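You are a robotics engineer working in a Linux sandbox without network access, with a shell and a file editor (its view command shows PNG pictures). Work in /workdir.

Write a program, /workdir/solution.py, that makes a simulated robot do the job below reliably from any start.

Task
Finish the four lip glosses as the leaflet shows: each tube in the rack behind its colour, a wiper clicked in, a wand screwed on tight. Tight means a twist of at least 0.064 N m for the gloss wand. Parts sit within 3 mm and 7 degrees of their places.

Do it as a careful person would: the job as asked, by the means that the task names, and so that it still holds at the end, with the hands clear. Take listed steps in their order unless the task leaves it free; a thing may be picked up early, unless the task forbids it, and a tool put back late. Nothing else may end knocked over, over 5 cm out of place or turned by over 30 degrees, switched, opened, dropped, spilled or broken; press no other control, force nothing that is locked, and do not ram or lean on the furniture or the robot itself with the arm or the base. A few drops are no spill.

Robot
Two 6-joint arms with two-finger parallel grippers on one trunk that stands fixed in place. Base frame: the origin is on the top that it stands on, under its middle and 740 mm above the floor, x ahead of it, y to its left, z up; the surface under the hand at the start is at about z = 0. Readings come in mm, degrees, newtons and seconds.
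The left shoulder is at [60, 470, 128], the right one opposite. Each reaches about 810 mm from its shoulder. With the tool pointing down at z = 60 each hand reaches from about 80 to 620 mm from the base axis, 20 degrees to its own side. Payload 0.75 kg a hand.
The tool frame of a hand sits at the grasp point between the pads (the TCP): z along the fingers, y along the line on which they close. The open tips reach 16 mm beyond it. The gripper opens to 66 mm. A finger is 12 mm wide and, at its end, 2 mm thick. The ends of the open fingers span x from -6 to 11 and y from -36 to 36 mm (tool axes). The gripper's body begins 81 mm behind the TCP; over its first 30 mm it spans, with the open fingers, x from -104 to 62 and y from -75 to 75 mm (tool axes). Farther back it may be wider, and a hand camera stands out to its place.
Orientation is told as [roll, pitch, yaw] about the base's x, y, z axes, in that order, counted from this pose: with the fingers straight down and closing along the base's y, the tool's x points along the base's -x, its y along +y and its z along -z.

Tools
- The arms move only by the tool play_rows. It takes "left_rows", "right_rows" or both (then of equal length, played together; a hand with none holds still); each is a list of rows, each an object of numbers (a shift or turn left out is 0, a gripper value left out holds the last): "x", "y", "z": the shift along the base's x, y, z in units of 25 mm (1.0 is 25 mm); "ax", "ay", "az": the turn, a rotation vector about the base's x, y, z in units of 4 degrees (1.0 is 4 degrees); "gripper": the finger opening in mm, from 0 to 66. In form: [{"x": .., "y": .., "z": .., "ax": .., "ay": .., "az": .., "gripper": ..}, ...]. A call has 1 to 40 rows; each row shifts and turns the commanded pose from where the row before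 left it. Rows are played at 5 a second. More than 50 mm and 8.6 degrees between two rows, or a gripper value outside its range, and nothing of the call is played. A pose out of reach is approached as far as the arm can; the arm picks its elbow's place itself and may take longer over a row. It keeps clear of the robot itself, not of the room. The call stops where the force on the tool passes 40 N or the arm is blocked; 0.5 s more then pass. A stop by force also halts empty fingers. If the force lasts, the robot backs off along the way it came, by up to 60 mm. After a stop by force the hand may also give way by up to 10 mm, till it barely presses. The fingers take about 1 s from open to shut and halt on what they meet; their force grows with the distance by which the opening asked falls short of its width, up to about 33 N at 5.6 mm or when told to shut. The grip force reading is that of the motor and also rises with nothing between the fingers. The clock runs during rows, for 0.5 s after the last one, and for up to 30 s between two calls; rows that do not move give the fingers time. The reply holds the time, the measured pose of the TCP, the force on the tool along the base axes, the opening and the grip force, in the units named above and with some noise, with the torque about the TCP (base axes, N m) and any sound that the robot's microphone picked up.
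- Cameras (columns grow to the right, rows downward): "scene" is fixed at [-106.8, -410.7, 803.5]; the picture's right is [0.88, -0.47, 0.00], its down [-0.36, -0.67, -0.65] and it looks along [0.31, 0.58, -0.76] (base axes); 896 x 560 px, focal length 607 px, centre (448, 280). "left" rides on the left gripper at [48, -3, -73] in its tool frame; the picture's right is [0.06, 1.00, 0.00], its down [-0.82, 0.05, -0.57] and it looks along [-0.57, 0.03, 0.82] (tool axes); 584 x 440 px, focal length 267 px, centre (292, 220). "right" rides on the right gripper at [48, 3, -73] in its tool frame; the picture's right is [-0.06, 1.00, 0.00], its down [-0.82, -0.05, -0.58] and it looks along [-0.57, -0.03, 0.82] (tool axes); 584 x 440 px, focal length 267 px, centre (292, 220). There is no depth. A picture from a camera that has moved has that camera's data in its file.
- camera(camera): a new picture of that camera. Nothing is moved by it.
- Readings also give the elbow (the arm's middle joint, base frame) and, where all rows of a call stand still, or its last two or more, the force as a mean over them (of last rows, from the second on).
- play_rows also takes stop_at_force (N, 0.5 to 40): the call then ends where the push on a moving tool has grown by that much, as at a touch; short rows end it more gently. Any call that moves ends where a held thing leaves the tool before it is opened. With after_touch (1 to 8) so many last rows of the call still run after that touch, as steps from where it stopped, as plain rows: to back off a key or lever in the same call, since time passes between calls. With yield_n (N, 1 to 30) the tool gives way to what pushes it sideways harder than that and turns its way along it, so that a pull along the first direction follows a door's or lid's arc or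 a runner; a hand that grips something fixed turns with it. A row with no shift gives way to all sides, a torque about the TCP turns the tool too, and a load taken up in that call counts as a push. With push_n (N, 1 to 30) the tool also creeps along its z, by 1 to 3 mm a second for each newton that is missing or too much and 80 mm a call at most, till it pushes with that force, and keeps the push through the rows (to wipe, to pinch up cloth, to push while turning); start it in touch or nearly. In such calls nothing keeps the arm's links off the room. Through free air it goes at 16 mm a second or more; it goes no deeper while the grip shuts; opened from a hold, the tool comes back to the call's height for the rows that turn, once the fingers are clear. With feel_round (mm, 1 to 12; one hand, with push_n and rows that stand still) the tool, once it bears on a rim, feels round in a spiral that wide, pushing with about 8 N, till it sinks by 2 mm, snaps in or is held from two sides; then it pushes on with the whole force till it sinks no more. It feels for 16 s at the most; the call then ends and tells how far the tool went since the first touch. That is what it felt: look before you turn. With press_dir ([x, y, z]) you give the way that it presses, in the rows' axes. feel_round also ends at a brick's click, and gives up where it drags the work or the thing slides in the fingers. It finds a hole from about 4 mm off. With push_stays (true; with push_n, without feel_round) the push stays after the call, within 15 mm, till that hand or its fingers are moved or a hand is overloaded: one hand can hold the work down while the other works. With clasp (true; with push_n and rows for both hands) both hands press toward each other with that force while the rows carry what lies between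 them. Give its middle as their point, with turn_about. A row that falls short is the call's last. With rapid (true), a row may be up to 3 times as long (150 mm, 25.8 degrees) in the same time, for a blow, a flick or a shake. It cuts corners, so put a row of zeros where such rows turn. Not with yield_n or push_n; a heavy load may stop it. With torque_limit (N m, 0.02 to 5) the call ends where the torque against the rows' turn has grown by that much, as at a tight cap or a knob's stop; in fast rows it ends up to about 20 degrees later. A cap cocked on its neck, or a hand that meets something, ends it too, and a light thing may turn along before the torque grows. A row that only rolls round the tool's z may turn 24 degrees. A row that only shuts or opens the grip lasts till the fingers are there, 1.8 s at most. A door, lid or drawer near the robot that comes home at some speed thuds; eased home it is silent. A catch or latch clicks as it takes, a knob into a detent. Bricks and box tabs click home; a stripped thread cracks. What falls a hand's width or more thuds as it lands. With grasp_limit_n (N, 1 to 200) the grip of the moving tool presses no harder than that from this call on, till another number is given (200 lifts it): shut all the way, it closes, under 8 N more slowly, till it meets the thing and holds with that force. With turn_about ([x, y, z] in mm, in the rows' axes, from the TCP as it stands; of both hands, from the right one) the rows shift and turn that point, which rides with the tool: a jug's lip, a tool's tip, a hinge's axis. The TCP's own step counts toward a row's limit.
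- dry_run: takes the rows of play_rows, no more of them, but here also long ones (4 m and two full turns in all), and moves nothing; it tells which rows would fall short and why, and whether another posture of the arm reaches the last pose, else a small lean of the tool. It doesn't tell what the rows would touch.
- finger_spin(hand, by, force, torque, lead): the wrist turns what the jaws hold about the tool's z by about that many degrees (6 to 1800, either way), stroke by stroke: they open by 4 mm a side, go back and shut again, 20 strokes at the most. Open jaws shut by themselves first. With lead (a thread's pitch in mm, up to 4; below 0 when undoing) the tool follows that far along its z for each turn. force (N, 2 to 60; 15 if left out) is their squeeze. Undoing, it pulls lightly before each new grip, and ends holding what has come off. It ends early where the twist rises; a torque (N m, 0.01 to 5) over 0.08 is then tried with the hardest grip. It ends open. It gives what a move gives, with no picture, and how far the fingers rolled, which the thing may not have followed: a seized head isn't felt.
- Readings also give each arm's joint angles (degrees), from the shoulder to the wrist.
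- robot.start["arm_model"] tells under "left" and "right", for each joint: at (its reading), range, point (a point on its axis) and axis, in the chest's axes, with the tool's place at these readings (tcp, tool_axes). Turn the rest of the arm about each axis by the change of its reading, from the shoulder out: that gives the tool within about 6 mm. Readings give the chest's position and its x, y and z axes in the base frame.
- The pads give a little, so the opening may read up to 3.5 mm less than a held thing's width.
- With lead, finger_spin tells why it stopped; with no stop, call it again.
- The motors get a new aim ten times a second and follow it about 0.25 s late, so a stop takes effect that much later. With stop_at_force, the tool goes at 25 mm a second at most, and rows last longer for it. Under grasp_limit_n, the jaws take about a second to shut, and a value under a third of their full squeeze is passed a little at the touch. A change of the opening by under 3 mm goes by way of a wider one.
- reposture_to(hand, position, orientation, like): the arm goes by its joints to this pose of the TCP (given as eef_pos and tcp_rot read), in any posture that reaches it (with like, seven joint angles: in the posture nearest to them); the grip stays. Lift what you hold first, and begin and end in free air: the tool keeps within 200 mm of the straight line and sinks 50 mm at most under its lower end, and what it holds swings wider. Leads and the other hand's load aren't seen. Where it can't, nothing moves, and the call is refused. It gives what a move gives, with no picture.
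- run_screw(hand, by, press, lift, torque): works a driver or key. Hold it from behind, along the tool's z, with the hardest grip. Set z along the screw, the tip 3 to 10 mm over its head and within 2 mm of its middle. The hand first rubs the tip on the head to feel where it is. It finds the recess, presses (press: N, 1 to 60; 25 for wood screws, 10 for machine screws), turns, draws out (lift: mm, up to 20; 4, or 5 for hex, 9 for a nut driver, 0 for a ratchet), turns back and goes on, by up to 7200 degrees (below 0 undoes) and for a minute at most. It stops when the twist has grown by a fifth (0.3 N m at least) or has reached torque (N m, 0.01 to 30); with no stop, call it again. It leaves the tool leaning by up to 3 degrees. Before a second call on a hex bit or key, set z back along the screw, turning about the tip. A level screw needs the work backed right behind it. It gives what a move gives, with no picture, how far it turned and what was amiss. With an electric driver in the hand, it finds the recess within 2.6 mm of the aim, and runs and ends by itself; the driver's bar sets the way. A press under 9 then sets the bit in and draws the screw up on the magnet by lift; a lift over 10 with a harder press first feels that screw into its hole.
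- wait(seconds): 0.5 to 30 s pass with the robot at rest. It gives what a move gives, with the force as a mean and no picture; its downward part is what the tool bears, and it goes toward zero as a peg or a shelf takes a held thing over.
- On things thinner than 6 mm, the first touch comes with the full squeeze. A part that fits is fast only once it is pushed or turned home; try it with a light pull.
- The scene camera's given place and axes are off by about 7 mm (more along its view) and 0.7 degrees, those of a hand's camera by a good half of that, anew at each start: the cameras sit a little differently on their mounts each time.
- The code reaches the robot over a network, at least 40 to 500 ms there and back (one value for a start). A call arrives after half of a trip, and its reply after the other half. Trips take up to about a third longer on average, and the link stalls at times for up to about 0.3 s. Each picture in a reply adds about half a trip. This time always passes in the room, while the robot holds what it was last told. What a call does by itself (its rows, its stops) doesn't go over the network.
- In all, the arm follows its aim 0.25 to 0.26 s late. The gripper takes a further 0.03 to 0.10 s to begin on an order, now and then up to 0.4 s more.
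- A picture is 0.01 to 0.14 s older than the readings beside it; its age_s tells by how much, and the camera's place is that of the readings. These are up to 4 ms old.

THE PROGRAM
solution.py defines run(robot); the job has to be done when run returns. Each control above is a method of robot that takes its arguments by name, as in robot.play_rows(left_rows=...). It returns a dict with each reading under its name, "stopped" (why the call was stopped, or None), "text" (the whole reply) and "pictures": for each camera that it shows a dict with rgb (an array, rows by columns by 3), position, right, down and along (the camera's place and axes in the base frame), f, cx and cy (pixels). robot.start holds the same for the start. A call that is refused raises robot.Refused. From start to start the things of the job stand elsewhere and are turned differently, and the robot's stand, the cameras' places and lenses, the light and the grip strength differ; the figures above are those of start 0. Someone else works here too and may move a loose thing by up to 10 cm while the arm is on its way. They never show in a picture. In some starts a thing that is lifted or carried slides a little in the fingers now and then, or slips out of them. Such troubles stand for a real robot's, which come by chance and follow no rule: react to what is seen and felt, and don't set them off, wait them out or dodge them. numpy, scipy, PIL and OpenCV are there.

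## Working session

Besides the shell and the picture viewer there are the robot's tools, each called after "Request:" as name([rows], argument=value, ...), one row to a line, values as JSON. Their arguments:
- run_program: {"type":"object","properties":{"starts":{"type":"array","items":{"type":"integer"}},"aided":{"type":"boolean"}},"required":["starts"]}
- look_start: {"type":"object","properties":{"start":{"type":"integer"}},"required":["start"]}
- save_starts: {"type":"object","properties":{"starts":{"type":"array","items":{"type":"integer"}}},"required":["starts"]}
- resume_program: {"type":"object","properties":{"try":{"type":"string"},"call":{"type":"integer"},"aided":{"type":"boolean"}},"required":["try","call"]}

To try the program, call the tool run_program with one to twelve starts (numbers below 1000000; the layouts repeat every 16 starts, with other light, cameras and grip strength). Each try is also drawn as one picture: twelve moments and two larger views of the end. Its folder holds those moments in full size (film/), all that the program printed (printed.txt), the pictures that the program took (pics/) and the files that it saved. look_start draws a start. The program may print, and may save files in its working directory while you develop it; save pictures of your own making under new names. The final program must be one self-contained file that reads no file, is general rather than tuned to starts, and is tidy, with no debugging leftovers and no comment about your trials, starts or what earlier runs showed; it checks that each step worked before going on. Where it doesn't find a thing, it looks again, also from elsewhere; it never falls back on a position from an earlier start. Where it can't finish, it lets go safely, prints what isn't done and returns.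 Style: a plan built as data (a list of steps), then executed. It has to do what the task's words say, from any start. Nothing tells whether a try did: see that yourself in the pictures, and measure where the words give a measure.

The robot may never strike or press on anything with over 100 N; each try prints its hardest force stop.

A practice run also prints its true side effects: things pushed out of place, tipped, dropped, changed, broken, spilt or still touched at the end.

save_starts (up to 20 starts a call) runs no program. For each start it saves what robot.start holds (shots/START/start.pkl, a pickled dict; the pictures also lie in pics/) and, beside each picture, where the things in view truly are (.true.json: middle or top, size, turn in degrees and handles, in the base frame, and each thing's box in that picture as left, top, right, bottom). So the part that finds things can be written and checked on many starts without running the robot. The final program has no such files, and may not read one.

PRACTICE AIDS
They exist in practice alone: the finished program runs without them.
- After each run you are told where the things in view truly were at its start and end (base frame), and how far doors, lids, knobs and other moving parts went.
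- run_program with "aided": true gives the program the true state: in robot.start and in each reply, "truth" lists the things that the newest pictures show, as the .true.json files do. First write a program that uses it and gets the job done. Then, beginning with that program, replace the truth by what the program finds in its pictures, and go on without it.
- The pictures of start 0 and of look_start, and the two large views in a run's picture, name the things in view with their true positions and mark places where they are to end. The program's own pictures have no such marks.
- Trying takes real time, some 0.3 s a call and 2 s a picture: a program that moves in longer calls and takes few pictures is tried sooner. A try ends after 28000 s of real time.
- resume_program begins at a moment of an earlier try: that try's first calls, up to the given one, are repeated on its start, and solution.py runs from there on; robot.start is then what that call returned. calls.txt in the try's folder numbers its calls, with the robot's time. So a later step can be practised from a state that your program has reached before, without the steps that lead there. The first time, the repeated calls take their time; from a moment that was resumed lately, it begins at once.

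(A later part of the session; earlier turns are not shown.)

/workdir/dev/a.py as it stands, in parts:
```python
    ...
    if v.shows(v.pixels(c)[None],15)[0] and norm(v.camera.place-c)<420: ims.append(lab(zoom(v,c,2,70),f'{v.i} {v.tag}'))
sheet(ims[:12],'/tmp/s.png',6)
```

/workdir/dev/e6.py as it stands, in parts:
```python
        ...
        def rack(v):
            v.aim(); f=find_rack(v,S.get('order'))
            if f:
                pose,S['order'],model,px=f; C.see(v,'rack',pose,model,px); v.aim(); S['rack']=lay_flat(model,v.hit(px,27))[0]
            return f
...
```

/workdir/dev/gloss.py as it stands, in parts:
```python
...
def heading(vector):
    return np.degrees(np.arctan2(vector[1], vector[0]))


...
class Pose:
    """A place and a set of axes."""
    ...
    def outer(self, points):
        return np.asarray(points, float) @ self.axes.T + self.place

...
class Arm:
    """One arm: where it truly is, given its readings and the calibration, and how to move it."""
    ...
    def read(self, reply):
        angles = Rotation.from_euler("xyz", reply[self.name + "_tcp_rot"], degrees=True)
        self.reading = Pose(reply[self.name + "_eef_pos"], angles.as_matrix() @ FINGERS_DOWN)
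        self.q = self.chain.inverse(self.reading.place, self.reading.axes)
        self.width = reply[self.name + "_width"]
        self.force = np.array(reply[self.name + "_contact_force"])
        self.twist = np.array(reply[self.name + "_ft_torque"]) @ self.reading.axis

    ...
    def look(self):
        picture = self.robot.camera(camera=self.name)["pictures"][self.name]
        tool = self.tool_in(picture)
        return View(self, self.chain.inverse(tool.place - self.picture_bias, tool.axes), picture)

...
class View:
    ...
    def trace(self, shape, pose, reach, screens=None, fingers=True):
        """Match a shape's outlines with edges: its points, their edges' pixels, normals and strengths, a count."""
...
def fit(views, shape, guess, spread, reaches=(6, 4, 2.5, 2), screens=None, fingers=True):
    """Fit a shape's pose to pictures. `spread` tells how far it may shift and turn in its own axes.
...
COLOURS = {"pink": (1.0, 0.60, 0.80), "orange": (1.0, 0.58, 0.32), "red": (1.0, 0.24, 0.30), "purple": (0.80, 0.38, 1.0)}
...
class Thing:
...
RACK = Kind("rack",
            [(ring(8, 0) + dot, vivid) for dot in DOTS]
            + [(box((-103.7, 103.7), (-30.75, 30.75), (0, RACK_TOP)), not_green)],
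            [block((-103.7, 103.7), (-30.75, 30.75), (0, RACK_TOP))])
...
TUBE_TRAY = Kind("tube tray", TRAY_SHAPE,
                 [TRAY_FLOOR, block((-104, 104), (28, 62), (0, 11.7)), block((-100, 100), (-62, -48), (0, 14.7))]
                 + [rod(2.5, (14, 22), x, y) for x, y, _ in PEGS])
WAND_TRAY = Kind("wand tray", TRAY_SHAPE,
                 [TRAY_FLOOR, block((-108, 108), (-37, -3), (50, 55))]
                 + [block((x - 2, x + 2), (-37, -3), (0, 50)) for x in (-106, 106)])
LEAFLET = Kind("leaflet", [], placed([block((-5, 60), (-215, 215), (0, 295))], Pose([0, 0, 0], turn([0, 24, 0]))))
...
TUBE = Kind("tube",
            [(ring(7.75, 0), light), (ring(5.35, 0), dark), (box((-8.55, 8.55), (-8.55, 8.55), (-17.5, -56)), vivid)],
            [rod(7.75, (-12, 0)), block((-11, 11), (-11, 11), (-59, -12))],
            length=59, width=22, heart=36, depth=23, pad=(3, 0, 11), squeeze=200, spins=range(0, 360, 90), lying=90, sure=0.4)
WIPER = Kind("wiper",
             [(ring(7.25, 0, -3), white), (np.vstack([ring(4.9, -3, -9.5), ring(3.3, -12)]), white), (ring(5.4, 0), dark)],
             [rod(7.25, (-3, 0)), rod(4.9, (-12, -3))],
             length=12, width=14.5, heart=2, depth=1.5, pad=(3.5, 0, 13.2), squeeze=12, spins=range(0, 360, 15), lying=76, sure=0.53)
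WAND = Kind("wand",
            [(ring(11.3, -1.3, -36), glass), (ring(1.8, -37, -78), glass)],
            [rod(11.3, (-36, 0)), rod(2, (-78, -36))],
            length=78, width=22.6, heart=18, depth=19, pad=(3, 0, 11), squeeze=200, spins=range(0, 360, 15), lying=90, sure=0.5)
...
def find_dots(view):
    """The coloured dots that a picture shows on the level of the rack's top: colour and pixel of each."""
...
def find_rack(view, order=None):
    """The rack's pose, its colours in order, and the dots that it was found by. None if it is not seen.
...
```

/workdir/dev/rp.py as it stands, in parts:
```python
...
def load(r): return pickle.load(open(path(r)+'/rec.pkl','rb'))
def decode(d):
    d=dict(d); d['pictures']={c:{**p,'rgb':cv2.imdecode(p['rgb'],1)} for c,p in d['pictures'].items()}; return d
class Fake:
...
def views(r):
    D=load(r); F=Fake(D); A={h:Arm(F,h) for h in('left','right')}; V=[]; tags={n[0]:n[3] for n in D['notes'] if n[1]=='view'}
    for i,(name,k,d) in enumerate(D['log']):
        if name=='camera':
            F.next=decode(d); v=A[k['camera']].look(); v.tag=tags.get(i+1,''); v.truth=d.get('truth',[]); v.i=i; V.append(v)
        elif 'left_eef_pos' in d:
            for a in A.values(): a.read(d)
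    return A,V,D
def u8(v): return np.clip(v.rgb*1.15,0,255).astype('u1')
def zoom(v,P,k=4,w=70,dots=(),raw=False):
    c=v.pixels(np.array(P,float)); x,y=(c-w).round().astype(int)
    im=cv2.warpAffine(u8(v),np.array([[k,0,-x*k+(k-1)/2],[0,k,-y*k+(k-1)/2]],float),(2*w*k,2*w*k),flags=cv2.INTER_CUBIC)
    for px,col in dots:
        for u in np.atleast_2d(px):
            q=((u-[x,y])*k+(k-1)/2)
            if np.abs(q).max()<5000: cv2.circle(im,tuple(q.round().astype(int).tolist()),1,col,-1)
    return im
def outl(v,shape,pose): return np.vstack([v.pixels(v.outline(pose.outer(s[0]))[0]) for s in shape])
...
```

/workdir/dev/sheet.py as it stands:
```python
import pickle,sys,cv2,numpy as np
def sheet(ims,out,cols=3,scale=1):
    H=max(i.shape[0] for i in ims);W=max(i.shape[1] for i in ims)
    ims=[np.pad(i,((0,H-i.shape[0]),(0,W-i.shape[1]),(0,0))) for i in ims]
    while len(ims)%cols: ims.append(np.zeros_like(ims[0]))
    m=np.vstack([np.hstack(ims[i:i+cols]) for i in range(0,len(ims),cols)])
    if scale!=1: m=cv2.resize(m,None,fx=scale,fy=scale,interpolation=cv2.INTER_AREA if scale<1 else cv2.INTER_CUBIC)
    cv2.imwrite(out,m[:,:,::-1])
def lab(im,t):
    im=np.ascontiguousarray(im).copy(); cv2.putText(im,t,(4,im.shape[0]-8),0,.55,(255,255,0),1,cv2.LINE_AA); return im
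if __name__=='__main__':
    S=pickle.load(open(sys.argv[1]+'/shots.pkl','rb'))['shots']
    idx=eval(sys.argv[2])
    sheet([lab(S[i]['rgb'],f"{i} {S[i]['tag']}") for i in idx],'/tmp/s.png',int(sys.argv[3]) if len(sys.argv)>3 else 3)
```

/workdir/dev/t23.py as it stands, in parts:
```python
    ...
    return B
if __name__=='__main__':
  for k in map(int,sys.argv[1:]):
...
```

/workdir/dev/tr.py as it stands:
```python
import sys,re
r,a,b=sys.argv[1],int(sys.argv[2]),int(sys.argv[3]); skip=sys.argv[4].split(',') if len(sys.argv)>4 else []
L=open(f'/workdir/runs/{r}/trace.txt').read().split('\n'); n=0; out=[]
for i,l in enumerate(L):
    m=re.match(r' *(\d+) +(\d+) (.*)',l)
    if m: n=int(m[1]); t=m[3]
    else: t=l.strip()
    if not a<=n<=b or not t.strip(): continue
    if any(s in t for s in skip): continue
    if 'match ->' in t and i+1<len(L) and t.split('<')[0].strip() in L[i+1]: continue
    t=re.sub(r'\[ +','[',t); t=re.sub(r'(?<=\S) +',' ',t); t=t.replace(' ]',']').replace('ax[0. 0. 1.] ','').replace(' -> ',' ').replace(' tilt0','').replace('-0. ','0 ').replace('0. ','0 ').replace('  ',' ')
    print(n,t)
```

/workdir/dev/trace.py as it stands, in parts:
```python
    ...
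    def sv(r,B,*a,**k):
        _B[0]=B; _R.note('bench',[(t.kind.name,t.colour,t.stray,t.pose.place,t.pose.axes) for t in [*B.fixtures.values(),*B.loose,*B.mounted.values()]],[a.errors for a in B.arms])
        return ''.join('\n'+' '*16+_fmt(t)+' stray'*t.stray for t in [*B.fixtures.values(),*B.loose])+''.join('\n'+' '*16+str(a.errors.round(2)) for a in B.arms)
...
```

```bash
cd /workdir; python dev/tr.py 018_start2 735 1100 'see_rack,take ,put ,release,see_seated,check_load,(32.0,),settle,find_seat' | cut -c1-170 | head -150
```

```text
744  match_stray [<wand [254.1 -363.5 89.6] ax[-0.02 -0.13 0.99] err[-4.9 -0.5 -0.1] tilt7> 0.84]
744  match_stray [<wand [254.1 -363.4 89.9] ax[-0.02 -0.13 0.99] err[-5. -0.5 0.3] tilt7> 0.84]
744  match_stray [<wand [254.1 -363.5 89.5] ax[-0.02 -0.12 0.99] err[-4.9 -0.7 -0.2] tilt7> 0.85]
744   match view741 <wand [164.5 -558.7 88.4] ax[0.98 -0.13 -0.12] err[-133.9 -195.5 42.2] tilt7> 0.45
744  match_stray [<wand [135.6 -555.5 91.1] ax[0.98 -0.13 -0.15] err[-162.6 -192.4 45.9] tilt7> 0.42]
744  match_stray [<wand [258.9 -346.4 113.1] ax[-0.2 -0.14 0.97] err[6.6 17.2 24.3] tilt7> 0.14]
744   match view741 <wand [144.2 -571.3 75.1] ax[0.87 -0.35 -0.36] err[-149.5 -199.5 37.9] tilt7> 0.78
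744  match_stray [<wand [144.2 -571.3 75.1] ax[0.87 -0.35 -0.36] err[-149.5 -199.5 37.9] tilt7> 0.46]
751  match_stray [<wand [254. -364.4 90.2] ax[-0.01 -0.12 0.99] err[-5.5 -1.8 0.5] tilt7> 0.79]
751 survey 
751 <rack [253. 45.8 0.] err[-2. -0.2 -0.5]>
751 <tube tray [298.3 276.5 0.] ax[0 0 1.] err[0.3 -1.5 2.5]>
751 <wand tray [293.4 -248.4 0.] ax[0 0 1.] err[-3.6 -1.4 -14.5]>
751 <leaflet [460.1 5.9 0.] >
751 <wiper [246.7 359. 26.8] err[0.7 -1. -0.2]>
751 <wand [284.3 -165.1 89.8] err[-2.7 -1.1 -1.2]>
751 <wand [277.2 -219. 90.1] err[-3.8 -1. -0.9]>
751 <wand [270.2 -272.3 89.9] err[-3.8 -1.3 -1.1]>
751 <wand [254. -364.4 90.2] ax[-0.01 -0.12 0.99] err[-5.5 -1.8 0.5] tilt7> stray
751 [1.6 0.38 -0.34 -3.61 -0.27 1.42 0.11 0.05 0 -1.39 -4.83 -0.58 7.99 0.13 0.1 -0.14]
751 [0.31 0.97 -0.55 -2.36 2.65 -4.17 -0.37 -0.09 0 1.39 -0.18 0.28 0.05 0.24 0.04 0.38]
751 mount wiper purple
751  plan_carry cost 2.4 left <wiper [246.7 359. 26.8] err[0.7 -1. -0.2]> lean 0 spin 0 n1 open 26
754   match view753 <wiper [246.8 359.1 27.] err[0.8 -0.9 0.]> 0.92
756   match view755 <wiper [246.8 359.6 28.1] err[0.8 -0.4 1.1]> 0.83
762     match view761 <wiper [238.1 21.7 126.8] ax[0.02 -0.03 1.] err[-3.1 0.8 0.9] tilt2> 0.70
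764     match view763 <wiper [196.9 57.5 100.5] ax[0.01 -0.02 1.] err[-3.2 0.6 2.5] tilt3> 0.72
764    match view763 <tube [180 73.6 63.5] ax[-0.01 0.01 1.] err[-1.6 -0.6 -1.]> 0.59
764   aim_at_mouth P[180 73.6 74.6][0 0 1.]
771   let_in 4.67
775   match view774 <wiper [180.2 73.7 68.6] ax[0 0 1.] err[-1.8 -0.4 0.6]> 0.88
775 click purple
775 mount wand pink
775  plan_carry cost -10.6 right <wand [254. -364.4 90.2] ax[-0.01 -0.12 0.99] err[-5.5 -1.8 0.5] tilt7> lean 0 spin 15 n1 open 34
778   match view777 <wand [254. -364.4 90.7] ax[-0.01 -0.12 0.99] err[-5.6 -1.9 0.9] tilt7> 0.88
780   match view779 <wand [253.9 -364.3 90.6] ax[-0.01 -0.12 0.99] err[-5.7 -1.8 0.8] tilt7> 0.85
788     match view787 <wand [264.2 -15.4 193.] ax[0 0 1.] err[-3. -0.3 -1.] tilt1> 0.85
790     match view789 <wand [307.9 -18.7 170.6] ax[0.01 0 1.] err[-3.5 -0.7 -0.4]> 0.85
790    match view789 <wiper [316.9 0.7 68.4] err[-3.1 -1.3 0.4]> 0.83
790   aim_at_mouth P[316.9 0.7 146.][0 0 1.]
798   let_in 49.41
802   match view801 <wand [316.7 1.4 95.] ax[0 0.02 1.] err[-3.2 -1.4 -1.]> 0.76
802 mount wand orange
802  plan_carry cost 3.7 right <wand [277.2 -219. 90.1] err[-3.8 -1. -0.9]> lean 0 spin 150 n1 open 34
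804   match view803 <wand [276.7 -219. 90.5] err[-4.3 -1. -0.5]> 0.74
806   match view805 <wand [276.7 -219. 90.5] err[-4.3 -1. -0.5]> 0.77
813     match view812 <wand [216.8 6.8 194.1] ax[0.01 -0.01 1.] err[-3.4 0.2 -0.9] tilt1> 0.87
815     match view814 <wand [260 6.7 169.9] ax[0.01 0 1.] err[-3.3 -0.4 -0.1]> 0.84
815    match view814 <wiper [270.9 24.9 67.5] ax[0 0 1.] err[-3.1 -1.1 -0.5]> 0.84
815   aim_at_mouth P[270.9 24.9 145.][0 0 1.]
830   let_in 48.71
834   match view833 <wand [271.3 25.4 95.9] err[-2.8 -0.6 -0.1]> 0.78
834 mount wand red
834  plan_carry cost 4.4 right <wand [270.2 -272.3 89.9] err[-3.8 -1.3 -1.1]> lean 10 spin 135 n1 open 34
836   match view835 <wand [270.2 -272.6 90.9] err[-3.8 -1.6 -0.1]> 0.79
838   match view837 <wand [269.7 -272.9 91.3] err[-4.3 -1.9 0.3]> 0.83
846     match view845 <wand [277.8 66.5 195.3] ax[-0.01 -0.03 1.] err[-2.8 -0.4 0.3] tilt1> 0.85
848     match view847 <wand [226.7 51.5 163.9] ax[0.02 0.01 1.] err[-2.9 0 -0.1] tilt2> 0.85
848    match view847 <wiper [225. 49.3 68.5] ax[0 0 1.] err[-3. -0.7 0.5]> 0.86
848   aim_at_mouth P[225. 49.3 146.][0 0 1.]
864   let_in 50.24
868   match view867 <wand [225.4 49.1 95.3] err[-2.7 -1. -0.7]> 0.86
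868 mount wand purple
868  plan_carry cost 4.7 right <wand [284.3 -165.1 89.8] err[-2.7 -1.1 -1.2]> lean 10 spin 150 n1 open 34
870   match view869 <wand [283.9 -165.3 90.5] err[-3.1 -1.3 -0.5]> 0.82
872   match view871 <wand [283.7 -165.1 90.9] err[-3.3 -1.1 -0.1]> 0.79
885     match view884 <wand [266.6 70.5 195.5] ax[-0.02 -0.01 1.] err[-1.8 0 -0.5]> 0.89
887     match view886 <wand [179.5 76.1 163.2] ax[0.01 0.01 1.] err[-2.8 0.5 -0.8] tilt2> 0.85
887    match view886 <wiper [179. 73.5 68.5] ax[0 0 1.] err[-3. -0.5 0.5]> 0.88
887   aim_at_mouth P[179. 73.5 146.][0 0 1.]
902   let_in 50.53
906   match view905 <wand [178.4 74.1 95.3] ax[0 0 1.] err[-2.5 0 -0.7]> 0.91
906 tighten pink
906  free_rolls [-140 140]
909  match view908 <wand [317.2 1.1 95.7] err[-2.8 -0.9 -0.3]> 0.71
935 tighten orange
935  free_rolls [-140 140]
937  match view936 <wand [271.4 25.3 96.] err[-2.6 -0.7 0.]> 0.83
967 tighten red
967  free_rolls [-140 140]
969  match view968 <wand [225.9 49.1 96.3] err[-2.1 0.1 0.3]> 0.87
999 tighten purple
999  free_rolls [-140 140]
1001  match view1000 <wand [179.3 73.8 96.4] err[-1.7 -0.2 0.4]> 0.91
```

```bash
cd /workdir; python dev/tr.py 018_start2 906 937 'xx' | cut -c1-200; cat > dev/tw.py <<'EOF'
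from rp import *
r,a,b=sys.argv[1],int(sys.argv[2]),int(sys.argv[3]); D=load(r); F=Fake(D); A={h:Arm(F,h) for h in('left','right')}
for i,(name,k,d) in enumerate(D['log']):
    if not a<=i<=b or name=='camera': continue
    h='left' if 'left_rows' in k else 'right'; A[h].read(d); rows=k.get(h+'_rows',[])
    print(i,h[0],len(rows),'lim',k.get('torque_limit'),'q6 %.1f'%A[h].q[5],A[h].reading.place,'f',A[h].force,'tw %.3f'%A[h].twist,'w',A[h].width,d.get('heard') or '',(d['stopped'] or '')[:90])
EOF
cd dev; python tw.py 018_start2 912 935;  python tw.py 018_start2 990 1000
```

```text
906   match view905 <wand [178.4 74.1 95.3] ax[0 0 1.] err[-2.5 0 -0.7]> 0.91
906 tighten pink
906  free_rolls [-140 140]
909  see_rack None
909  match view908 <wand [317.2 1.1 95.7] err[-2.8 -0.9 -0.3]> 0.71
910  settle [-0.1 1. -2.3 0.1 0.2 0.3]
913  settle [0.2 -0.1 0.4 -0.2 -0.2 0.]
914  grip (0,): 22.2
918  grip (32.0,): 32.3
920  settle [-0.5 0.7 -1.3 0 0.3 -0.2]
921  grip (0,): 21.8
925  grip (32.0,): 31.6
928  settle [-0.4 -0.1 -0.9 -0.1 0.2 0.1]
929  grip (0,): 21.3
931  call left STOP stopped in row 11 (left hand): the torque grew by the amount asked; the commanded pose is now the measured one f[-0.2 1. 0.1] tw 0.083
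932  call left STOP stopped in row 4 (left hand): the torque grew by the amount asked; the commanded pose is now the measured one f[-0.4 0.7 -0.6] tw 0.085
933  grip (32.0,): 31.7
934  grip (32.0,): 31.7
935 tighten orange
935  free_rolls [-140 140]
937  see_rack None
937  match view936 <wand [271.4 25.3 96.] err[-2.6 -0.7 0.]> 0.83
912 l 4 lim None q6 139.9 [318.3   5.1  93. ] f [ 2.1 -2.4  3.1] tw 0.073 w 31.8  
913 l 2 lim None q6 139.8 [318.1   5.9  91.4] f [-2.5  4.9  1.9] tw 0.055 w 22.2  
914 l 14 lim 0.06 q6 40.3 [318.5   5.6  90.9] f [ 3.5 -5.4 -0.7] tw -0.110 w 22.2  
915 l 14 lim 0.06 q6 -59.6 [318.9   4.9  92.6] f [ 4.2 -5.4  0.7] tw -0.123 w 22.2  
916 l 12 lim 0.06 q6 -140.2 [318.2   5.1  92.9] f [-3.   6.8 -2.4] tw -0.117 w 22.2  
917 l 2 lim None q6 -140.3 [318.1   4.1  92.9] f [ 1.5 -2.   0.6] tw 0.075 w 32.3  
918 l 40 lim None q6 80.3 [319.1   2.4  92.7] f [ 5.9 -8.7  3.2] tw 0.143 w 32.3  
919 l 15 lim None q6 140.4 [318.9   4.4  92.5] f [-0.8  2.  -0.5] tw 0.106 w 32.3  
920 l 2 lim None q6 140.4 [318.5   4.3  92.6] f [ 0.5 -0.9  0.1] tw 0.075 w 21.8  
921 l 14 lim 0.06 q6 40.8 [318.    4.3  91.9] f [ 3.5 -4.2  2.9] tw -0.109 w 21.8  
922 l 14 lim 0.06 q6 -59.4 [318.3   4.8  91.4] f [ 4.8 -8.1  4.6] tw -0.109 w 21.8  
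923 l 12 lim 0.06 q6 -139.8 [318.5   5.   90.9] f [-4.2  7.8  0.2] tw -0.137 w 21.8  
924 l 2 lim None q6 -139.8 [318.5   4.8  90.9] f [-6.2  9.1 -1.1] tw -0.076 w 31.6  
925 l 40 lim None q6 83.8 [318.7   3.5  90.2] f [-1.7  4.  -0.7] tw 0.090 w 31.6  
926 l 14 lim None q6 139.4 [318.2   3.9  89.8] f [-3.9  7.9 -1.4] tw 0.117 w 31.6  
927 l 3 lim None q6 140.0 [318.8   5.1  90. ] f [-4.7  7.   0.3] tw 0.106 w 31.6  
928 l 2 lim None q6 140.2 [318.9   4.7  89.9] f [ 1.6 -1.7  3.5] tw 0.096 w 21.3  
929 l 14 lim 0.06 q6 40.6 [319.2   5.   89.1] f [ 6.  -9.1  7. ] tw -0.097 w 21.2  
930 l 14 lim 0.06 q6 -32.7 [318.8   4.   88.5] f [-0.2  1.   0.1] tw 0.083 w 21.9  stopped in row 11 (left hand): the torque grew by the amount asked; the commanded pose is 
931 l 19 lim 0.13 q6 -34.9 [318.8   4.   88.5] f [-0.4  0.7 -0.6] tw 0.085 w 21.9  stopped in row 4 (left hand): the torque grew by the amount asked; the commanded pose is n
932 l 2 lim None q6 -34.7 [318.8   4.   88.5] f [0.2 0.4 0.1] tw 0.079 w 31.7  
933 l 2 lim None q6 -34.7 [318.8   4.   88.5] f [0.7 1.3 0.1] tw 0.059 w 31.7  
934 l 7 lim None q6 -34.6 [318.2   5.1 129.9] f [-1.   3.2 -4.1] tw 0.107 w 31.7  
935 l 35 lim None q6 140.1 [272.4  29.3 140.4] f [ 4.8 -8.9 -0.3] tw 0.082 w 65.9  
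990 l 3 lim None q6 139.9 [225.1  50.   90.1] f [-1.6  1.7  0.5] tw 0.000 w 31.6  
991 l 3 lim None q6 140.1 [227.9  52.   89. ] f [ 3.8 -7.4  1.5] tw 0.077 w 31.6  
992 l 2 lim None q6 140.1 [226.8  52.1  88.7] f [ 3.8 -8.1  0.7] tw 0.083 w 21.7  
993 l 14 lim 0.06 q6 40.4 [224.7  52.1  88.2] f [ 2.5 -7.7  4.5] tw -0.095 w 21.7  
994 l 14 lim 0.06 q6 -26.8 [225.   51.9  87.9] f [-1.1  2.7 -0.1] tw 0.100 w 21.7  stopped in row 10 (left hand): the torque grew by the amount asked; the commanded pose is 
995 l 19 lim 0.13 q6 -29.1 [225.   52.3  88. ] f [-2.1  4.9  0.2] tw 0.111 w 21.6  stopped in row 4 (left hand): the torque grew by the amount asked; the commanded pose is n
996 l 2 lim None q6 -29.1 [226.   51.8  87.8] f [ 2.4 -1.9  0.7] tw 0.042 w 31.5  
997 l 2 lim None q6 -29.1 [226.   51.8  87.8] f [ 1.3 -1.6  1. ] tw 0.054 w 31.5  
998 l 7 lim None q6 -29.0 [224.4  52.7 127.4] f [-0.1  0.8 -4.8] tw 0.117 w 31.5  
999 l 34 lim None q6 140.1 [179.5  77.6 142.2] f [ 2.6 -5.9 -0.5] tw 0.078 w 65.6  
```

```bash
cd /workdir; grep -n RAISED runs/018_start{15,9,4}/trace.txt | grep -v '   put \|   take ' | cut -c1-170
```

```text
runs/018_start15/trace.txt:55:  71    154     find_seat RAISED Trouble('the rack is not where it was seen')
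runs/018_start15/trace.txt:62:  81    174 mount RAISED Trouble('the rack is not where it was seen')
runs/018_start15/trace.txt:88: 109    240 mount RAISED Trouble('the tube is not where it was seen')
runs/018_start15/trace.txt:114: 137    306 mount RAISED Trouble('the tube is not where it was seen')
runs/018_start15/trace.txt:169: 186    404     find_seat RAISED Trouble('the rack is not where it was seen')
runs/018_start15/trace.txt:176: 196    424 mount RAISED Trouble('the rack is not where it was seen')
runs/018_start15/trace.txt:202: 224    491 mount RAISED Trouble('the tube is not where it was seen')
runs/018_start15/trace.txt:317: 351    727     aim_at_mouth RAISED Trouble('the left arm does not reach [257. -89. 111.]')
runs/018_start15/trace.txt:324: 365    755 mount RAISED Trouble('the left arm does not reach [257. -89. 111.]')
runs/018_start15/trace.txt:479: 562   1111 mount RAISED Trouble('the left arm does not reach that far')
runs/018_start9/trace.txt:2:  26     65 survey RAISED Trouble('no picture shows the rack with its four colours')
runs/018_start9/trace.txt:261: 332    721     aim_at_mouth RAISED Trouble('the red tube does not show in the rack')
runs/018_start9/trace.txt:268: 342    744 mount RAISED Trouble('the red tube does not show in the rack')
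runs/018_start9/trace.txt:289: 372    821 mount RAISED Trouble('the wiper is not where it was seen')
runs/018_start9/trace.txt:310: 403    903 mount RAISED Trouble('the wiper is not where it was seen')
runs/018_start9/trace.txt:331: 434    984 mount RAISED Trouble('the wiper is not where it was seen')
runs/018_start9/trace.txt:352: 465   1066 mount RAISED Trouble('the wiper is not where it was seen')
runs/018_start9/trace.txt:373: 496   1148 mount RAISED Trouble('the wiper is not where it was seen')
runs/018_start9/trace.txt:394: 527   1231 mount RAISED Trouble('the wiper is not where it was seen')
runs/018_start9/trace.txt:415: 558   1316 mount RAISED Trouble('the wiper is not where it was seen')
runs/018_start4/trace.txt:344: 347    781 mount RAISED Trouble('the wiper does not go into its seat')
runs/018_start4/trace.txt:516: 500   1118 mount RAISED Trouble('the wiper does not go into its seat')
runs/018_start4/trace.txt:751: 727   1625     find_seat RAISED Trouble('the rack is not where it was seen')
runs/018_start4/trace.txt:758: 741   1656 mount RAISED Trouble('the rack is not where it was seen')
runs/018_start4/trace.txt:876: 799   1807     find_seat RAISED Trouble('the rack is not where it was seen')
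runs/018_start4/trace.txt:883: 811   1835 mount RAISED Trouble('the rack is not where it was seen')
runs/018_start4/trace.txt:1000: 867   1981     find_seat RAISED Trouble('the rack is not where it was seen')
runs/018_start4/trace.txt:1007: 878   2008 mount RAISED Trouble('the rack is not where it was seen')
runs/018_start4/trace.txt:1125: 935   2158     find_seat RAISED Trouble('the rack is not where it was seen')
runs/018_start4/trace.txt:1132: 946   2185 mount RAISED Trouble('the rack is not where it was seen')
```

```bash
cd /workdir/dev; cat > sv.py <<'EOF'
"""python sv.py out cols scale run:view[:zoom] ...   draws views with the matched shapes"""
from rp import *
KINDS={k.name:k for k in (TUBE,WIPER,WAND,RACK,TUBE_TRAY,WAND_TRAY,LEAFLET)}
_c={}
def get(r):
    if r not in _c:
        D=load(r); F=Fake(D); A={h:Arm(F,h) for h in('left','right')}; V={}
        E={n[0]-1:n[4] for n in D['notes'] if n[1]=='view'}
        for i,(name,k,d) in enumerate(D['log']):
            if name=='camera':
                F.next=decode(d); a=A[k['camera']]; a.errors=E.get(i,a.errors); v=a.look(); v.arm=copy.copy(a); v.truth=d.get('truth',[]); v.i=i; V[i]=v
                v.matches=[(KINDS[n[3]],Pose(n[4],n[5]),n[6]) for n in D['notes'] if n[1]=='match' and n[2]==i]
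            elif 'left_eef_pos' in d:
                for a in A.values(): a.read(d)
        _c[r]=V,D
    return _c[r]
def bench_at(r,i):
    V,D=get(r); n=[n for n in D['notes'] if n[1]=='bench' and n[0]<=i+1][-1]
    T=[]
    for name,col,stray,p,ax in n[2]:
        t=Thing(KINDS[name],Pose(p,ax),col); t.stray=stray; T.append(t)
    return T
def draw(v,extra=(),k=1):
    im=cv2.resize(u8(v),None,fx=k,fy=k,interpolation=cv2.INTER_CUBIC)
    for kind,pose,sc in list(v.matches)+list(extra):
        for u in outl(v,kind.shape,pose): 
            if np.abs(u).max()<3000: cv2.circle(im,tuple((u*k+(k-1)/2).round().astype(int).tolist()),0,(0,255,255),-1)
    return im
if __name__=='__main__':
    cols,k=int(sys.argv[1]),float(sys.argv[2]); ims=[]
    for a in sys.argv[3:]:
        p=a.split(':'); V,D=get(p[0])
        for i in p[1].split(','):
            v=V[int(i)]
            if len(p)>2:
                kind,pose,sc=v.matches[int(p[2])]; im=zoom(v,pose.outer([0,0,-kind.length/3]),int(k),55,[(outl(v,kk.shape,pp),(0,255,255)) for kk,pp,_ in v.matches[-2:]])
            else: im=draw(v,k=k)
            im=np.ascontiguousarray(im); cv2.putText(im,p[0][4:]+':'+i,(4,14),0,.45,(255,255,0),1); ims.append(im)
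    while len(ims)%cols: ims.append(0*ims[0])
    cv2.imwrite('/tmp/s.png',np.vstack([np.hstack(ims[i:i+cols]) for i in range(0,len(ims),cols)])[...,::-1])
EOF
python tr.py 018_start15 40 140 'settle,check_load' | cut -c1-170 | head -70
```

```text
44 survey 
44 <rack [201.9 -66.3 0.] ax[0 0 1.] err[-7.1 1.7 -0.5]>
44 <tube tray [285.8 306.4 0.] ax[0 0 1.] err[-11.2 2.4 2.5]>
44 <wand tray [298.7 -267.5 0.] ax[0 0 1.] err[-5.3 2.5 -14.5]>
44 <leaflet [460.1 -37.9 0.] err[-103.9 8.1 -119.5]>
44 <tube pink [330.4 277.9 62.1] err[-9.6 2.9 -2.4]>
44 <tube orange [334.4 385.5 61.9] err[-11.6 2.5 -2.6]>
44 <tube red [328.3 223.9 62.1] err[-9.7 2.9 -2.4]>
44 <tube purple [332.5 331.7 62.2] err[-10.5 2.7 -2.3]>
44 <wiper [228.3 227.7 27.2] err[-9.7 1.7 0.2]>
44 <wiper [230.3 281.5 26.9] err[-9.7 1.5 -0.1]>
44 <wiper [234.5 389.6 26.4] err[-11.5 1.6 -0.6]>
44 <wiper [232.2 335.6 25.2] err[-10.8 1.6 -1.8]>
44 <wand [277.3 -242. 90.4] err[-5.7 2. -0.6]>
44 <wand [273.5 -187.7 91.2] err[-5.5 2.3 0.2]>
44 <wand [281.1 -295.6 90.3] err[-4.9 2.4 -0.7]>
44 <wand [284.7 -349.5 90.4] err[-4.3 2.5 -0.6]>
44 [0.62 0.68 -0.11 -3.51 2.73 0.78 -0.19 0.39 0 -0.95 -5.15 -0.46 0.33 0.25 0.3 -0.21]
44 [0.88 0.22 -0.38 -1.36 1.09 0.87 0.05 0.17 0 0.95 4.48 1.92 4.14 -0.09 0.26 0.21]
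44 mount tube pink
44  plan_carry cost 3.1 left <tube pink [330.4 277.9 62.1] err[-9.6 2.9 -2.4]> lean 0 spin 0 n1 open 33
44  take cost 3.1 left <tube pink [330.4 277.9 62.1] err[-9.6 2.9 -2.4]> lean 0 spin 0 n1 open 33
46   match view45 <tube [331.1 278.1 62.3] err[-8.9 3.1 -2.2]> 0.32
48   match view47 <tube [331.3 277.8 62.] err[-8.7 2.8 -2.5]> 0.44
58   grip (0, 200): 20.9
59  take P[331.7 276.6 49.5][0.01 0.01 -1.]
59  put left pink
61     match view60 <tube [121. -56.7 172.6] ax[0.01 0.01 1.] err[-6.4 1.9 -1.9] tilt1> 0.58
61    see_rack None
63     match view62 <tube [171.5 21.9 192.8] ax[0 -0.02 1.] err[-6.6 1.4 -2.7]> 0.44
63    see_rack None
65     match view64 <tube [122.2 -52.5 198.2] ax[0.01 0.03 1.] err[-7. 1.7 -2.3] tilt2> 0.56
65    see_rack None
67     match view66 <tube [123.6 -54. 191.3] ax[0 0.05 1.] err[-6.5 1.4 -8.2] tilt1> 0.51
67    see_rack None
69     match view68 <tube [169. 22.7 191.7] ax[0 -0.02 1.] err[-7. 1.2 -2.8]> 0.46
69    see_rack None
71     match view70 <tube [129.8 23.5 195.7] ax[0.01 0.03 1.] err[-7.4 0.6 -2.8] tilt2> 0.49
71    see_rack None
71   find_seat RAISED Trouble('the rack is not where it was seen')
71  put RAISED Trouble('the rack is not where it was seen')
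71  put_back cost 3.1 left <tube pink [331.3 277.8 62.] err[-11.7 -51.2 -2.5]> lean 0 spin 0 n1 open 33 P[331.7 276.6 49.5][0.01 0.01 -1.]
79   let_in 22.25
79  release left
80   grip (32,): 31.9
81 mount RAISED Trouble('the rack is not where it was seen')
81 survey 
106 survey 
106 <rack [201.8 -66.3 0.] ax[0 0 1.] err[-7.2 1.7 -0.5]>
106 <tube tray [285.6 306.2 0.] ax[0 0 1.] err[-11.4 2.2 2.5]>
106 <wand tray [298.6 -266.9 0.] ax[0 0 1.] err[-5.4 3.1 -14.5]>
106 <leaflet [460.1 -37.9 0.] >
106 <tube pink [330.2 276.9 62.] err[-9.8 2.9 -2.5]>
106 <tube orange [334.1 385.2 62.4] err[-11.9 2.2 -2.1]>
106 <tube red [327.8 223.6 62.] err[-10.2 2.6 -2.5]>
106 <tube purple [332. 331.5 62.2] err[-11. 2.5 -2.3]>
106 <wiper [227.9 227.6 27.2] err[-10.1 1.6 0.2]>
106 <wiper [234.2 389.4 26.7] err[-11.8 1.4 -0.3]>
106 <wiper [232.2 335.4 27.] err[-10.8 1.4 -0.]>
106 <wiper [230.1 281.3 27.2] err[-9.9 1.3 0.2]>
106 <wand [277.3 -241.6 90.2] err[-5.7 2.4 -0.8]>
106 <wand [273.5 -187.8 90.6] err[-5.5 2.2 -0.4]>
106 <wand [284.6 -349.3 90.3] err[-4.4 2.7 -0.7]>
106 <wand [281. -295.5 90.2] err[-5. 2.5 -0.8]>
106 [0.62 0.51 0.08 -3.51 2.71 0.73 -0.09 0.29 0 -1.21 -5.09 -0.52 0.3 0.23 0.27 -0.22]
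106 [0.88 0.23 -0.28 -1.35 1.07 0.89 0.04 0.1 0 1.21 4.51 1.91 4.18 -0.09 0.22 0.2]
106 mount tube pink
106  plan_carry cost 3.1 left <tube pink [330.2 276.9 62.] err[-9.8 2.9 -2.5]> lean 0 spin 0 n1 open 33
106  take cost 3.1 left <tube pink [330.2 276.9 62.] err[-9.8 2.9 -2.5]> lean 0 spin 0 n1 open 33
109   match view108 <tube [330.9 277. 62.3] err[-9.1 3. -2.2]> 0.21
```

```bash
cd /workdir/dev; python sv.py 3 1 018_start15:45,108,60,62,64,70 018_start2:908 018_start4:716,718
```

```text
Traceback (most recent call last):
  File "/workdir/dev/sv.py", line 34, in <module>
    v=V[int(i)]
      ~^^^^^^^^
KeyError: 716
```

View /tmp/s.png

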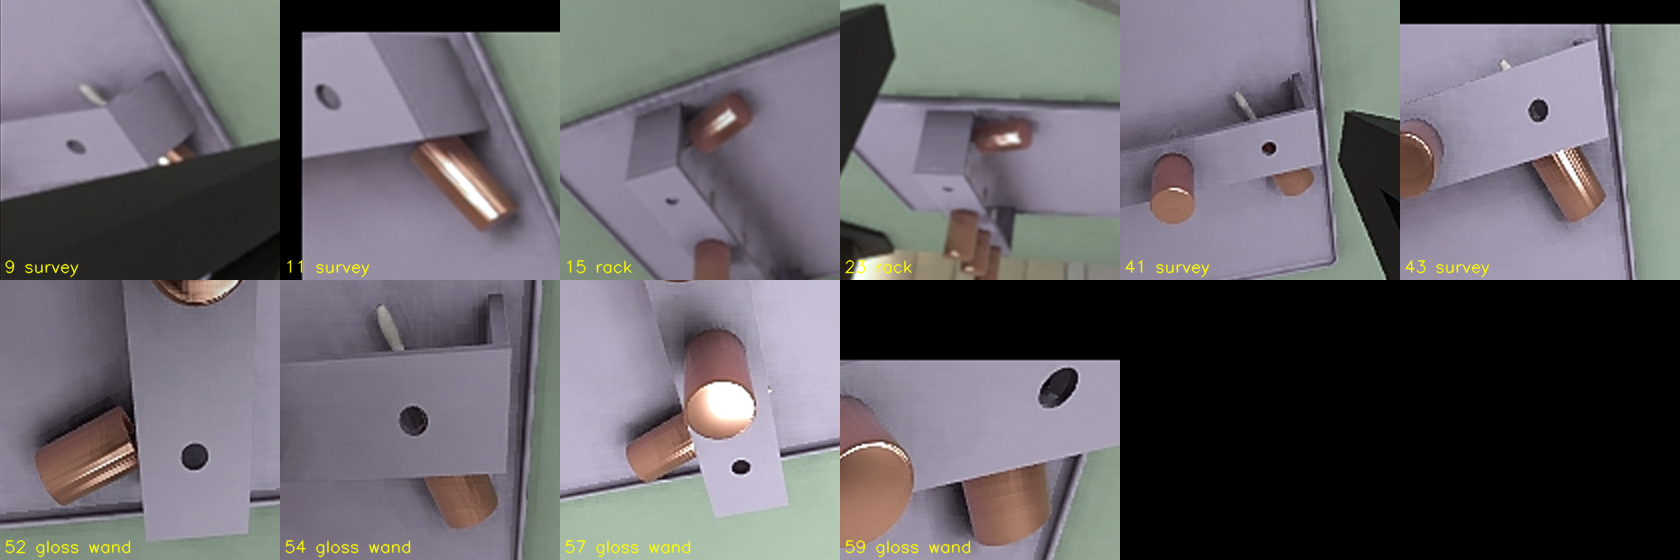

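```bash
cd /workdir/dev; python tr.py 018_start4 680 742 'settle,check_load' | cut -c1-170 | grep -v '^[0-9]* [<\[]' | tail -32
```

```text
684   release right
685    grip (32.6,): 32.8
686  see_seated right wand red
688   match view687 <wand [321.7 130.6 97.3] ax[0.01 0.01 1.] err[-3.8 2.3 1.3]> 0.88
688 mount wand purple
688  plan_carry cost 10.3 right <wand [326.5 -61.1 15.6] ax[0.85 0.52 0.01] err[0.3 1.6 -1.8] tilt90> lean 70 spin 15 n3 open 29
688  take cost 10.3 right <wand [326.5 -61.1 15.6] ax[0.85 0.52 0.01] err[0.3 1.6 -1.8] tilt90> lean 70 spin 15 n3 open 29
690   match view689 <wand [326.3 -60.5 15.9] ax[0.85 0.52 0.01] err[0 2.2 -1.5] tilt90> 0.86
692   match view691 <wand [326.4 -60.2 16.7] ax[0.85 0.52 0.01] err[0.1 2.5 -0.7] tilt90> 0.92
711   grip (0, 200): 22.2
714  take P[317.8 -69.4 25.7][-0.41 0.03 -0.91]
714  put right purple
716     match view715 <wand [274.1 148.3 177.9] ax[0.01 0 1.] err[-4.2 2.1 0.9] tilt1> 0.80
716    see_rack None
719     match view718 <wand [272.9 147.8 215.3] ax[0.01 0 1.] err[-3.3 1.8 1.3] tilt1> 0.79
719    see_rack None
721     match view720 <wand [272.4 147.8 214.3] ax[0 0 1.] err[-3.7 1.8 1.3]> 0.79
721    see_rack None
723     match view722 <wand [272.7 147.8 219.8] err[-3.4 1.8 0.9] tilt1> 0.80
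723    see_rack None
725     match view724 <wand [272. 148.6 215.5] ax[0 0 1.] err[-3.8 2.6 0.5] tilt1> 0.80
725    see_rack None
727     match view726 <wand [272.5 148.5 215.4] ax[0.01 0 1.] err[-3.8 2.4 0.4] tilt1> 0.78
727    see_rack None
727   find_seat RAISED Trouble('the rack is not where it was seen')
727  put RAISED Trouble('the rack is not where it was seen')
727  put_back cost 10.3 right <wand [326.4 -60.2 16.7] ax[0.85 0.52 0.01] err[-81.9 -192.5 -40.7]> lean 70 spin 15 n3 open 29 P[317.8 -69.4 25.7][-0.41 0.03 -0.91]
739   let_in 9.67
739  release right
740   grip (32.6,): 32.3
741 mount RAISED Trouble('the rack is not where it was seen')
741 survey 
```

```bash
cd /workdir/dev; python sv.py 3 1 018_start15:45,108,60,62,64,70 018_start2:908 018_start4:715,718
```

```text
(no output)
```

View /tmp/s.png

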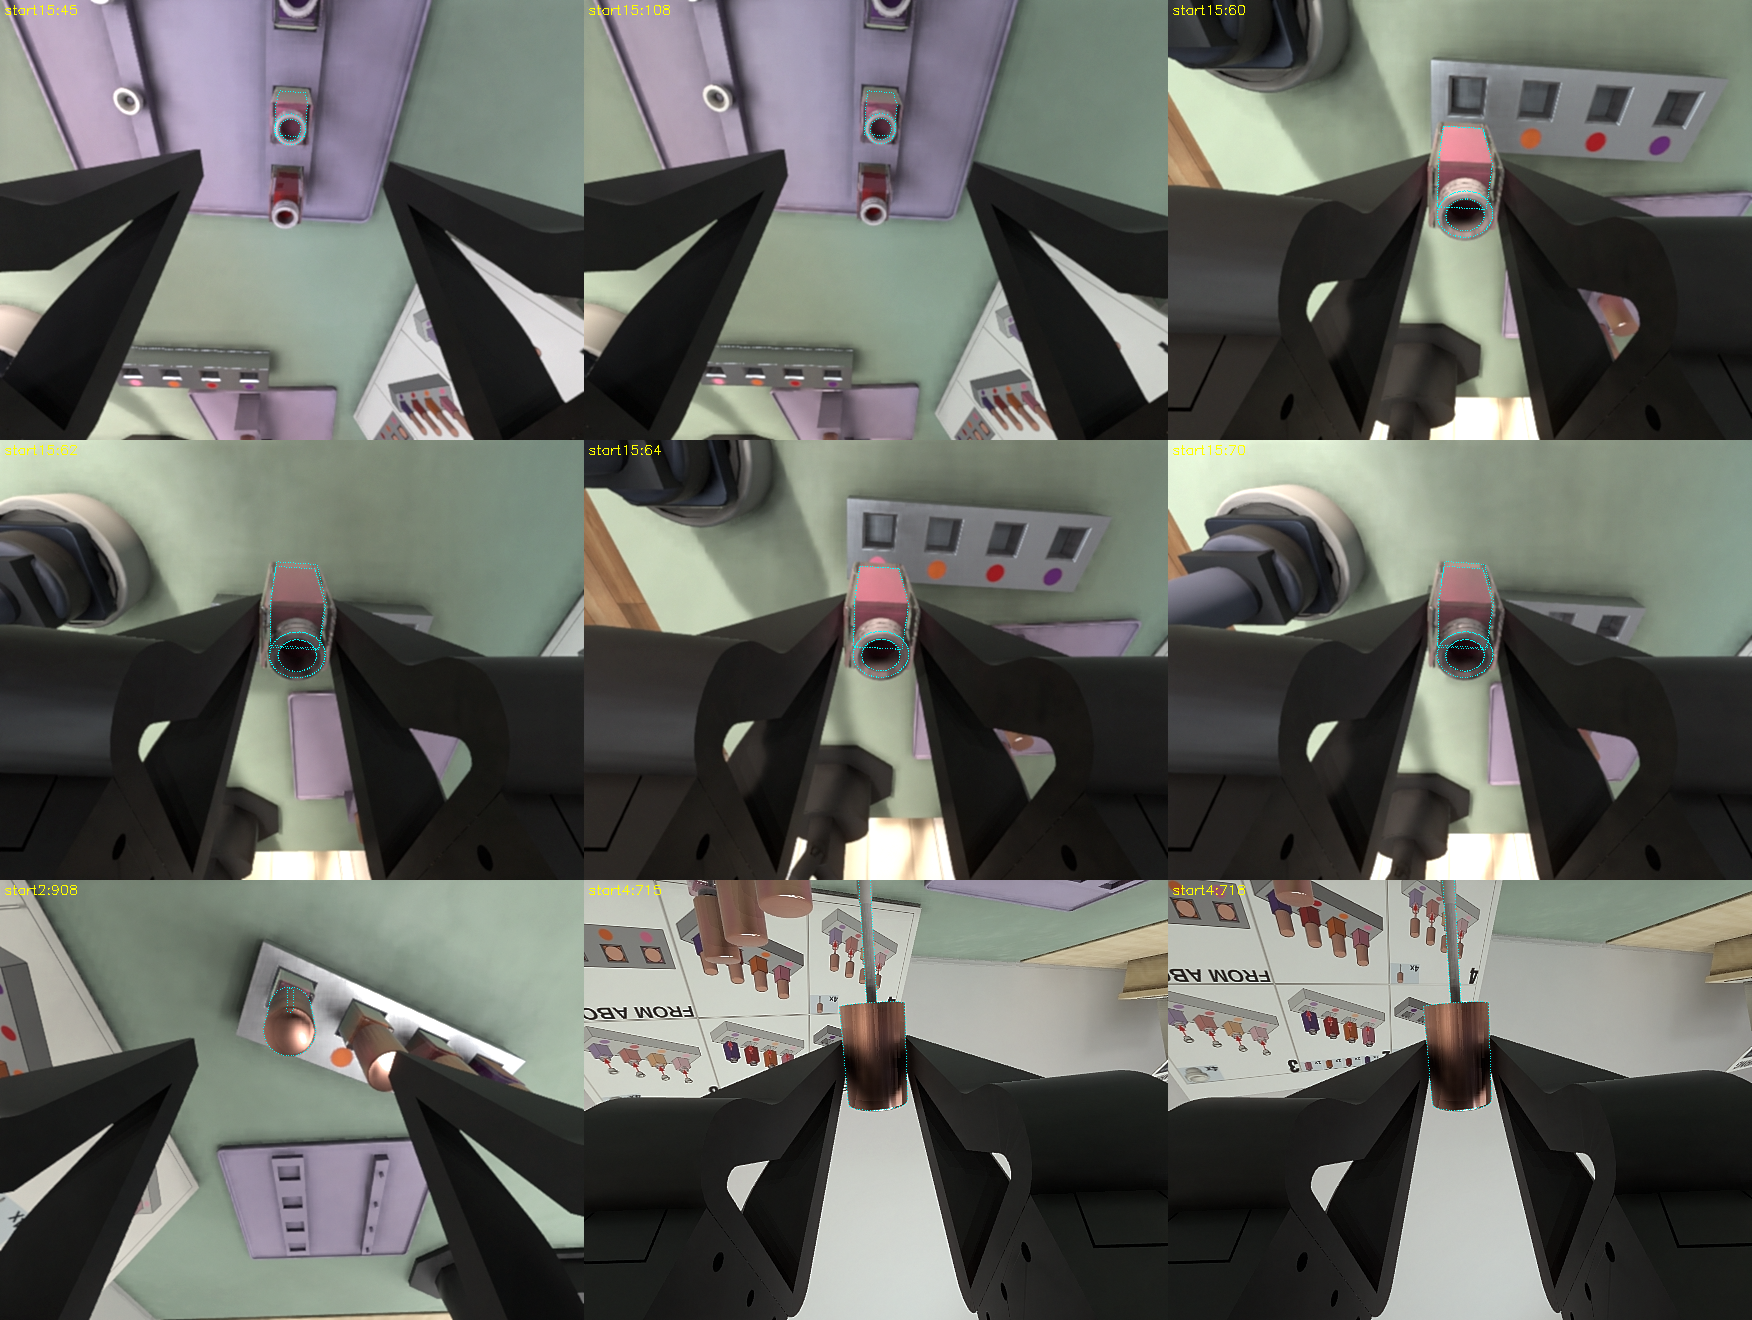

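```bash
cd /workdir/dev; cat > t30.py <<'EOF'
from sv import *
ims=[]
for r,i in (('018_start15',60),('018_start15',64),('018_start2',908),('018_start2',936),('018_start9',331),('018_start2',968)):
    V,D=get(r); v=V[i]; T=bench_at(r,i); rack=[t for t in T if t.kind is RACK][0]
    print(r,i,find_dots(v)[:4], heading(rack.pose.axes[:,0]))
    f=find_rack(v,list(COLOURS)); print(f and f[0].place, rack.pose.place)
    pose,score=fit([v],RACK.shape,rack.pose,[3,3,1.5,.3,.3,1.5],(8,5,3,2)); print(pose.place,score)
    im=draw(v,[(RACK,pose,0)],1); pts,px,n,s,c=v.trace(RACK.shape,pose,2); print(len(pts),c)
    for u,ss in zip(px,s): cv2.circle(im,tuple(u.round().astype(int).tolist()),0,(255,int(255*ss),0),-1)
    ims.append(im)
cv2.imwrite('/tmp/s.png',np.vstack([np.hstack(ims[:3]),np.hstack(ims[3:])])[...,::-1])
EOF
python t30.py; python tr.py 018_start9 316 375 'settle,check_load' | cut -c1-170 | grep -v '^[0-9]* [\[]' | head -50
```

```text
018_start15 60 [('red', array([427.14, 141.82])), ('orange', array([362.19, 138.28]))] -2.3834546099714027
[200.99 -65.73   0.  ] [201.92 -66.28   0.  ]
[201.31 -66.49  -1.29] 0.4031699667326304
169 220
018_start15 64 [('red', array([410.7 , 132.96])), ('orange', array([352.31, 129.53]))] -2.3834546099714027
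[200.96 -65.83   0.  ] [201.92 -66.28   0.  ]
[201.26 -66.33  -1.17] 0.4222934864471073
144 212
018_start2 908 [('orange', array([341.36, 177.15]))] 152.11407580968643
None [252.96  45.76   0.  ]
[253.21  45.88  -0.27] 0.29067574088122305
80 148
018_start2 936 [('red', array([350.1 , 176.43]))] 152.11407580968643
None [252.96  45.76   0.  ]
[252.94  45.91  -0.99] 0.30330146739633046
96 190
018_start9 331 [('orange', array([326.26, 101.24]))] -113.54096167155811
None [278.75 -28.26   0.  ]
[278.82 -28.42  -0.69] 0.6170611797166148
118 166
018_start2 968 [('purple', array([353.44, 169.31])), ('pink', array([124.79, 112.92]))] 152.11407580968643
[252.53  45.41   0.  ] [252.96  45.76   0.  ]
[252.91  45.86  -1.18] 0.38764700003332775
132 236
328   let_in 1.78
332     match view331 <wiper [259.9 -13.5 101.9] ax[-0.05 0.13 0.99] err[3.2 2.8 0.9] tilt12> 0.60
332    see_rack P[278.9 -28.4 -0.7][0 0 1.]
332    match view331 <tube [276.8 -55.5 63.5] ax[-0.01 0.01 1.] err[4. 1.2 -1.]> 0.24
332   aim_at_mouth RAISED Trouble('the red tube does not show in the rack')
332  put RAISED Trouble('the red tube does not show in the rack')
332  put_back cost 4.3 left <wiper [236.8 287. 27.6] err[3.8 -54. 0.6]> lean 10 spin 0 n1 open 26 P[236.6 285.2 39.1][0 -0.18 -0.98]
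340   let_in 7.59
340  release left
341   grip (24.5,): 23.8
342 mount RAISED Trouble('the red tube does not show in the rack')
342 survey 
367 survey 
367 <rack [278.7 -28.3 0.] ax[0 0 1.] err[3.7 0.7 -0.5]>
367 <tube tray [291.6 262. 0.] ax[0 0 1.] err[1.6 1. 2.5]>
367 <wand tray [284.4 -311.8 0.] ax[0 0 1.] err[5.4 1.2 -14.5]>
367 <leaflet [456. -128. 0.] err[-92. -2. -119.5]>
367 <wiper [234.6 341.4 27.] err[1.6 0.4 -0.]>
367 <wiper [236.4 281.9 27.] err[1.4 -1.1 -3.] tilt36>
367 <wand [265.6 -393.3 90.8] err[4.6 0.7 -0.2]>
367 <wand [263.5 -285.4 90.3] err[4.5 0.6 -0.7]>
367 <wand [262.3 -231.3 90.4] err[4.3 0.7 -0.6]>
367 <wand [264.3 -339.4 90.5] err[4.3 0.6 -0.5]>
367 mount wiper red
367  plan_carry cost 4.2 left <wiper [236.4 281.9 27.] err[1.4 -1.1 -3.] tilt36> lean 10 spin 15 n1 open 26
367  take cost 4.2 left <wiper [236.4 281.9 27.] err[1.4 -1.1 -3.] tilt36> lean 10 spin 15 n1 open 26
370   match view369 <wiper [236.8 281.7 27.] err[1.8 -1.3 -3.] tilt36> 0.52
372   match view371 <wiper [236.1 282.4 27.3] err[1.1 -0.6 -2.7] tilt36> 0.36
372  take RAISED Trouble('the wiper is not where it was seen')
372 mount RAISED Trouble('the wiper is not where it was seen')
372 survey 
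```

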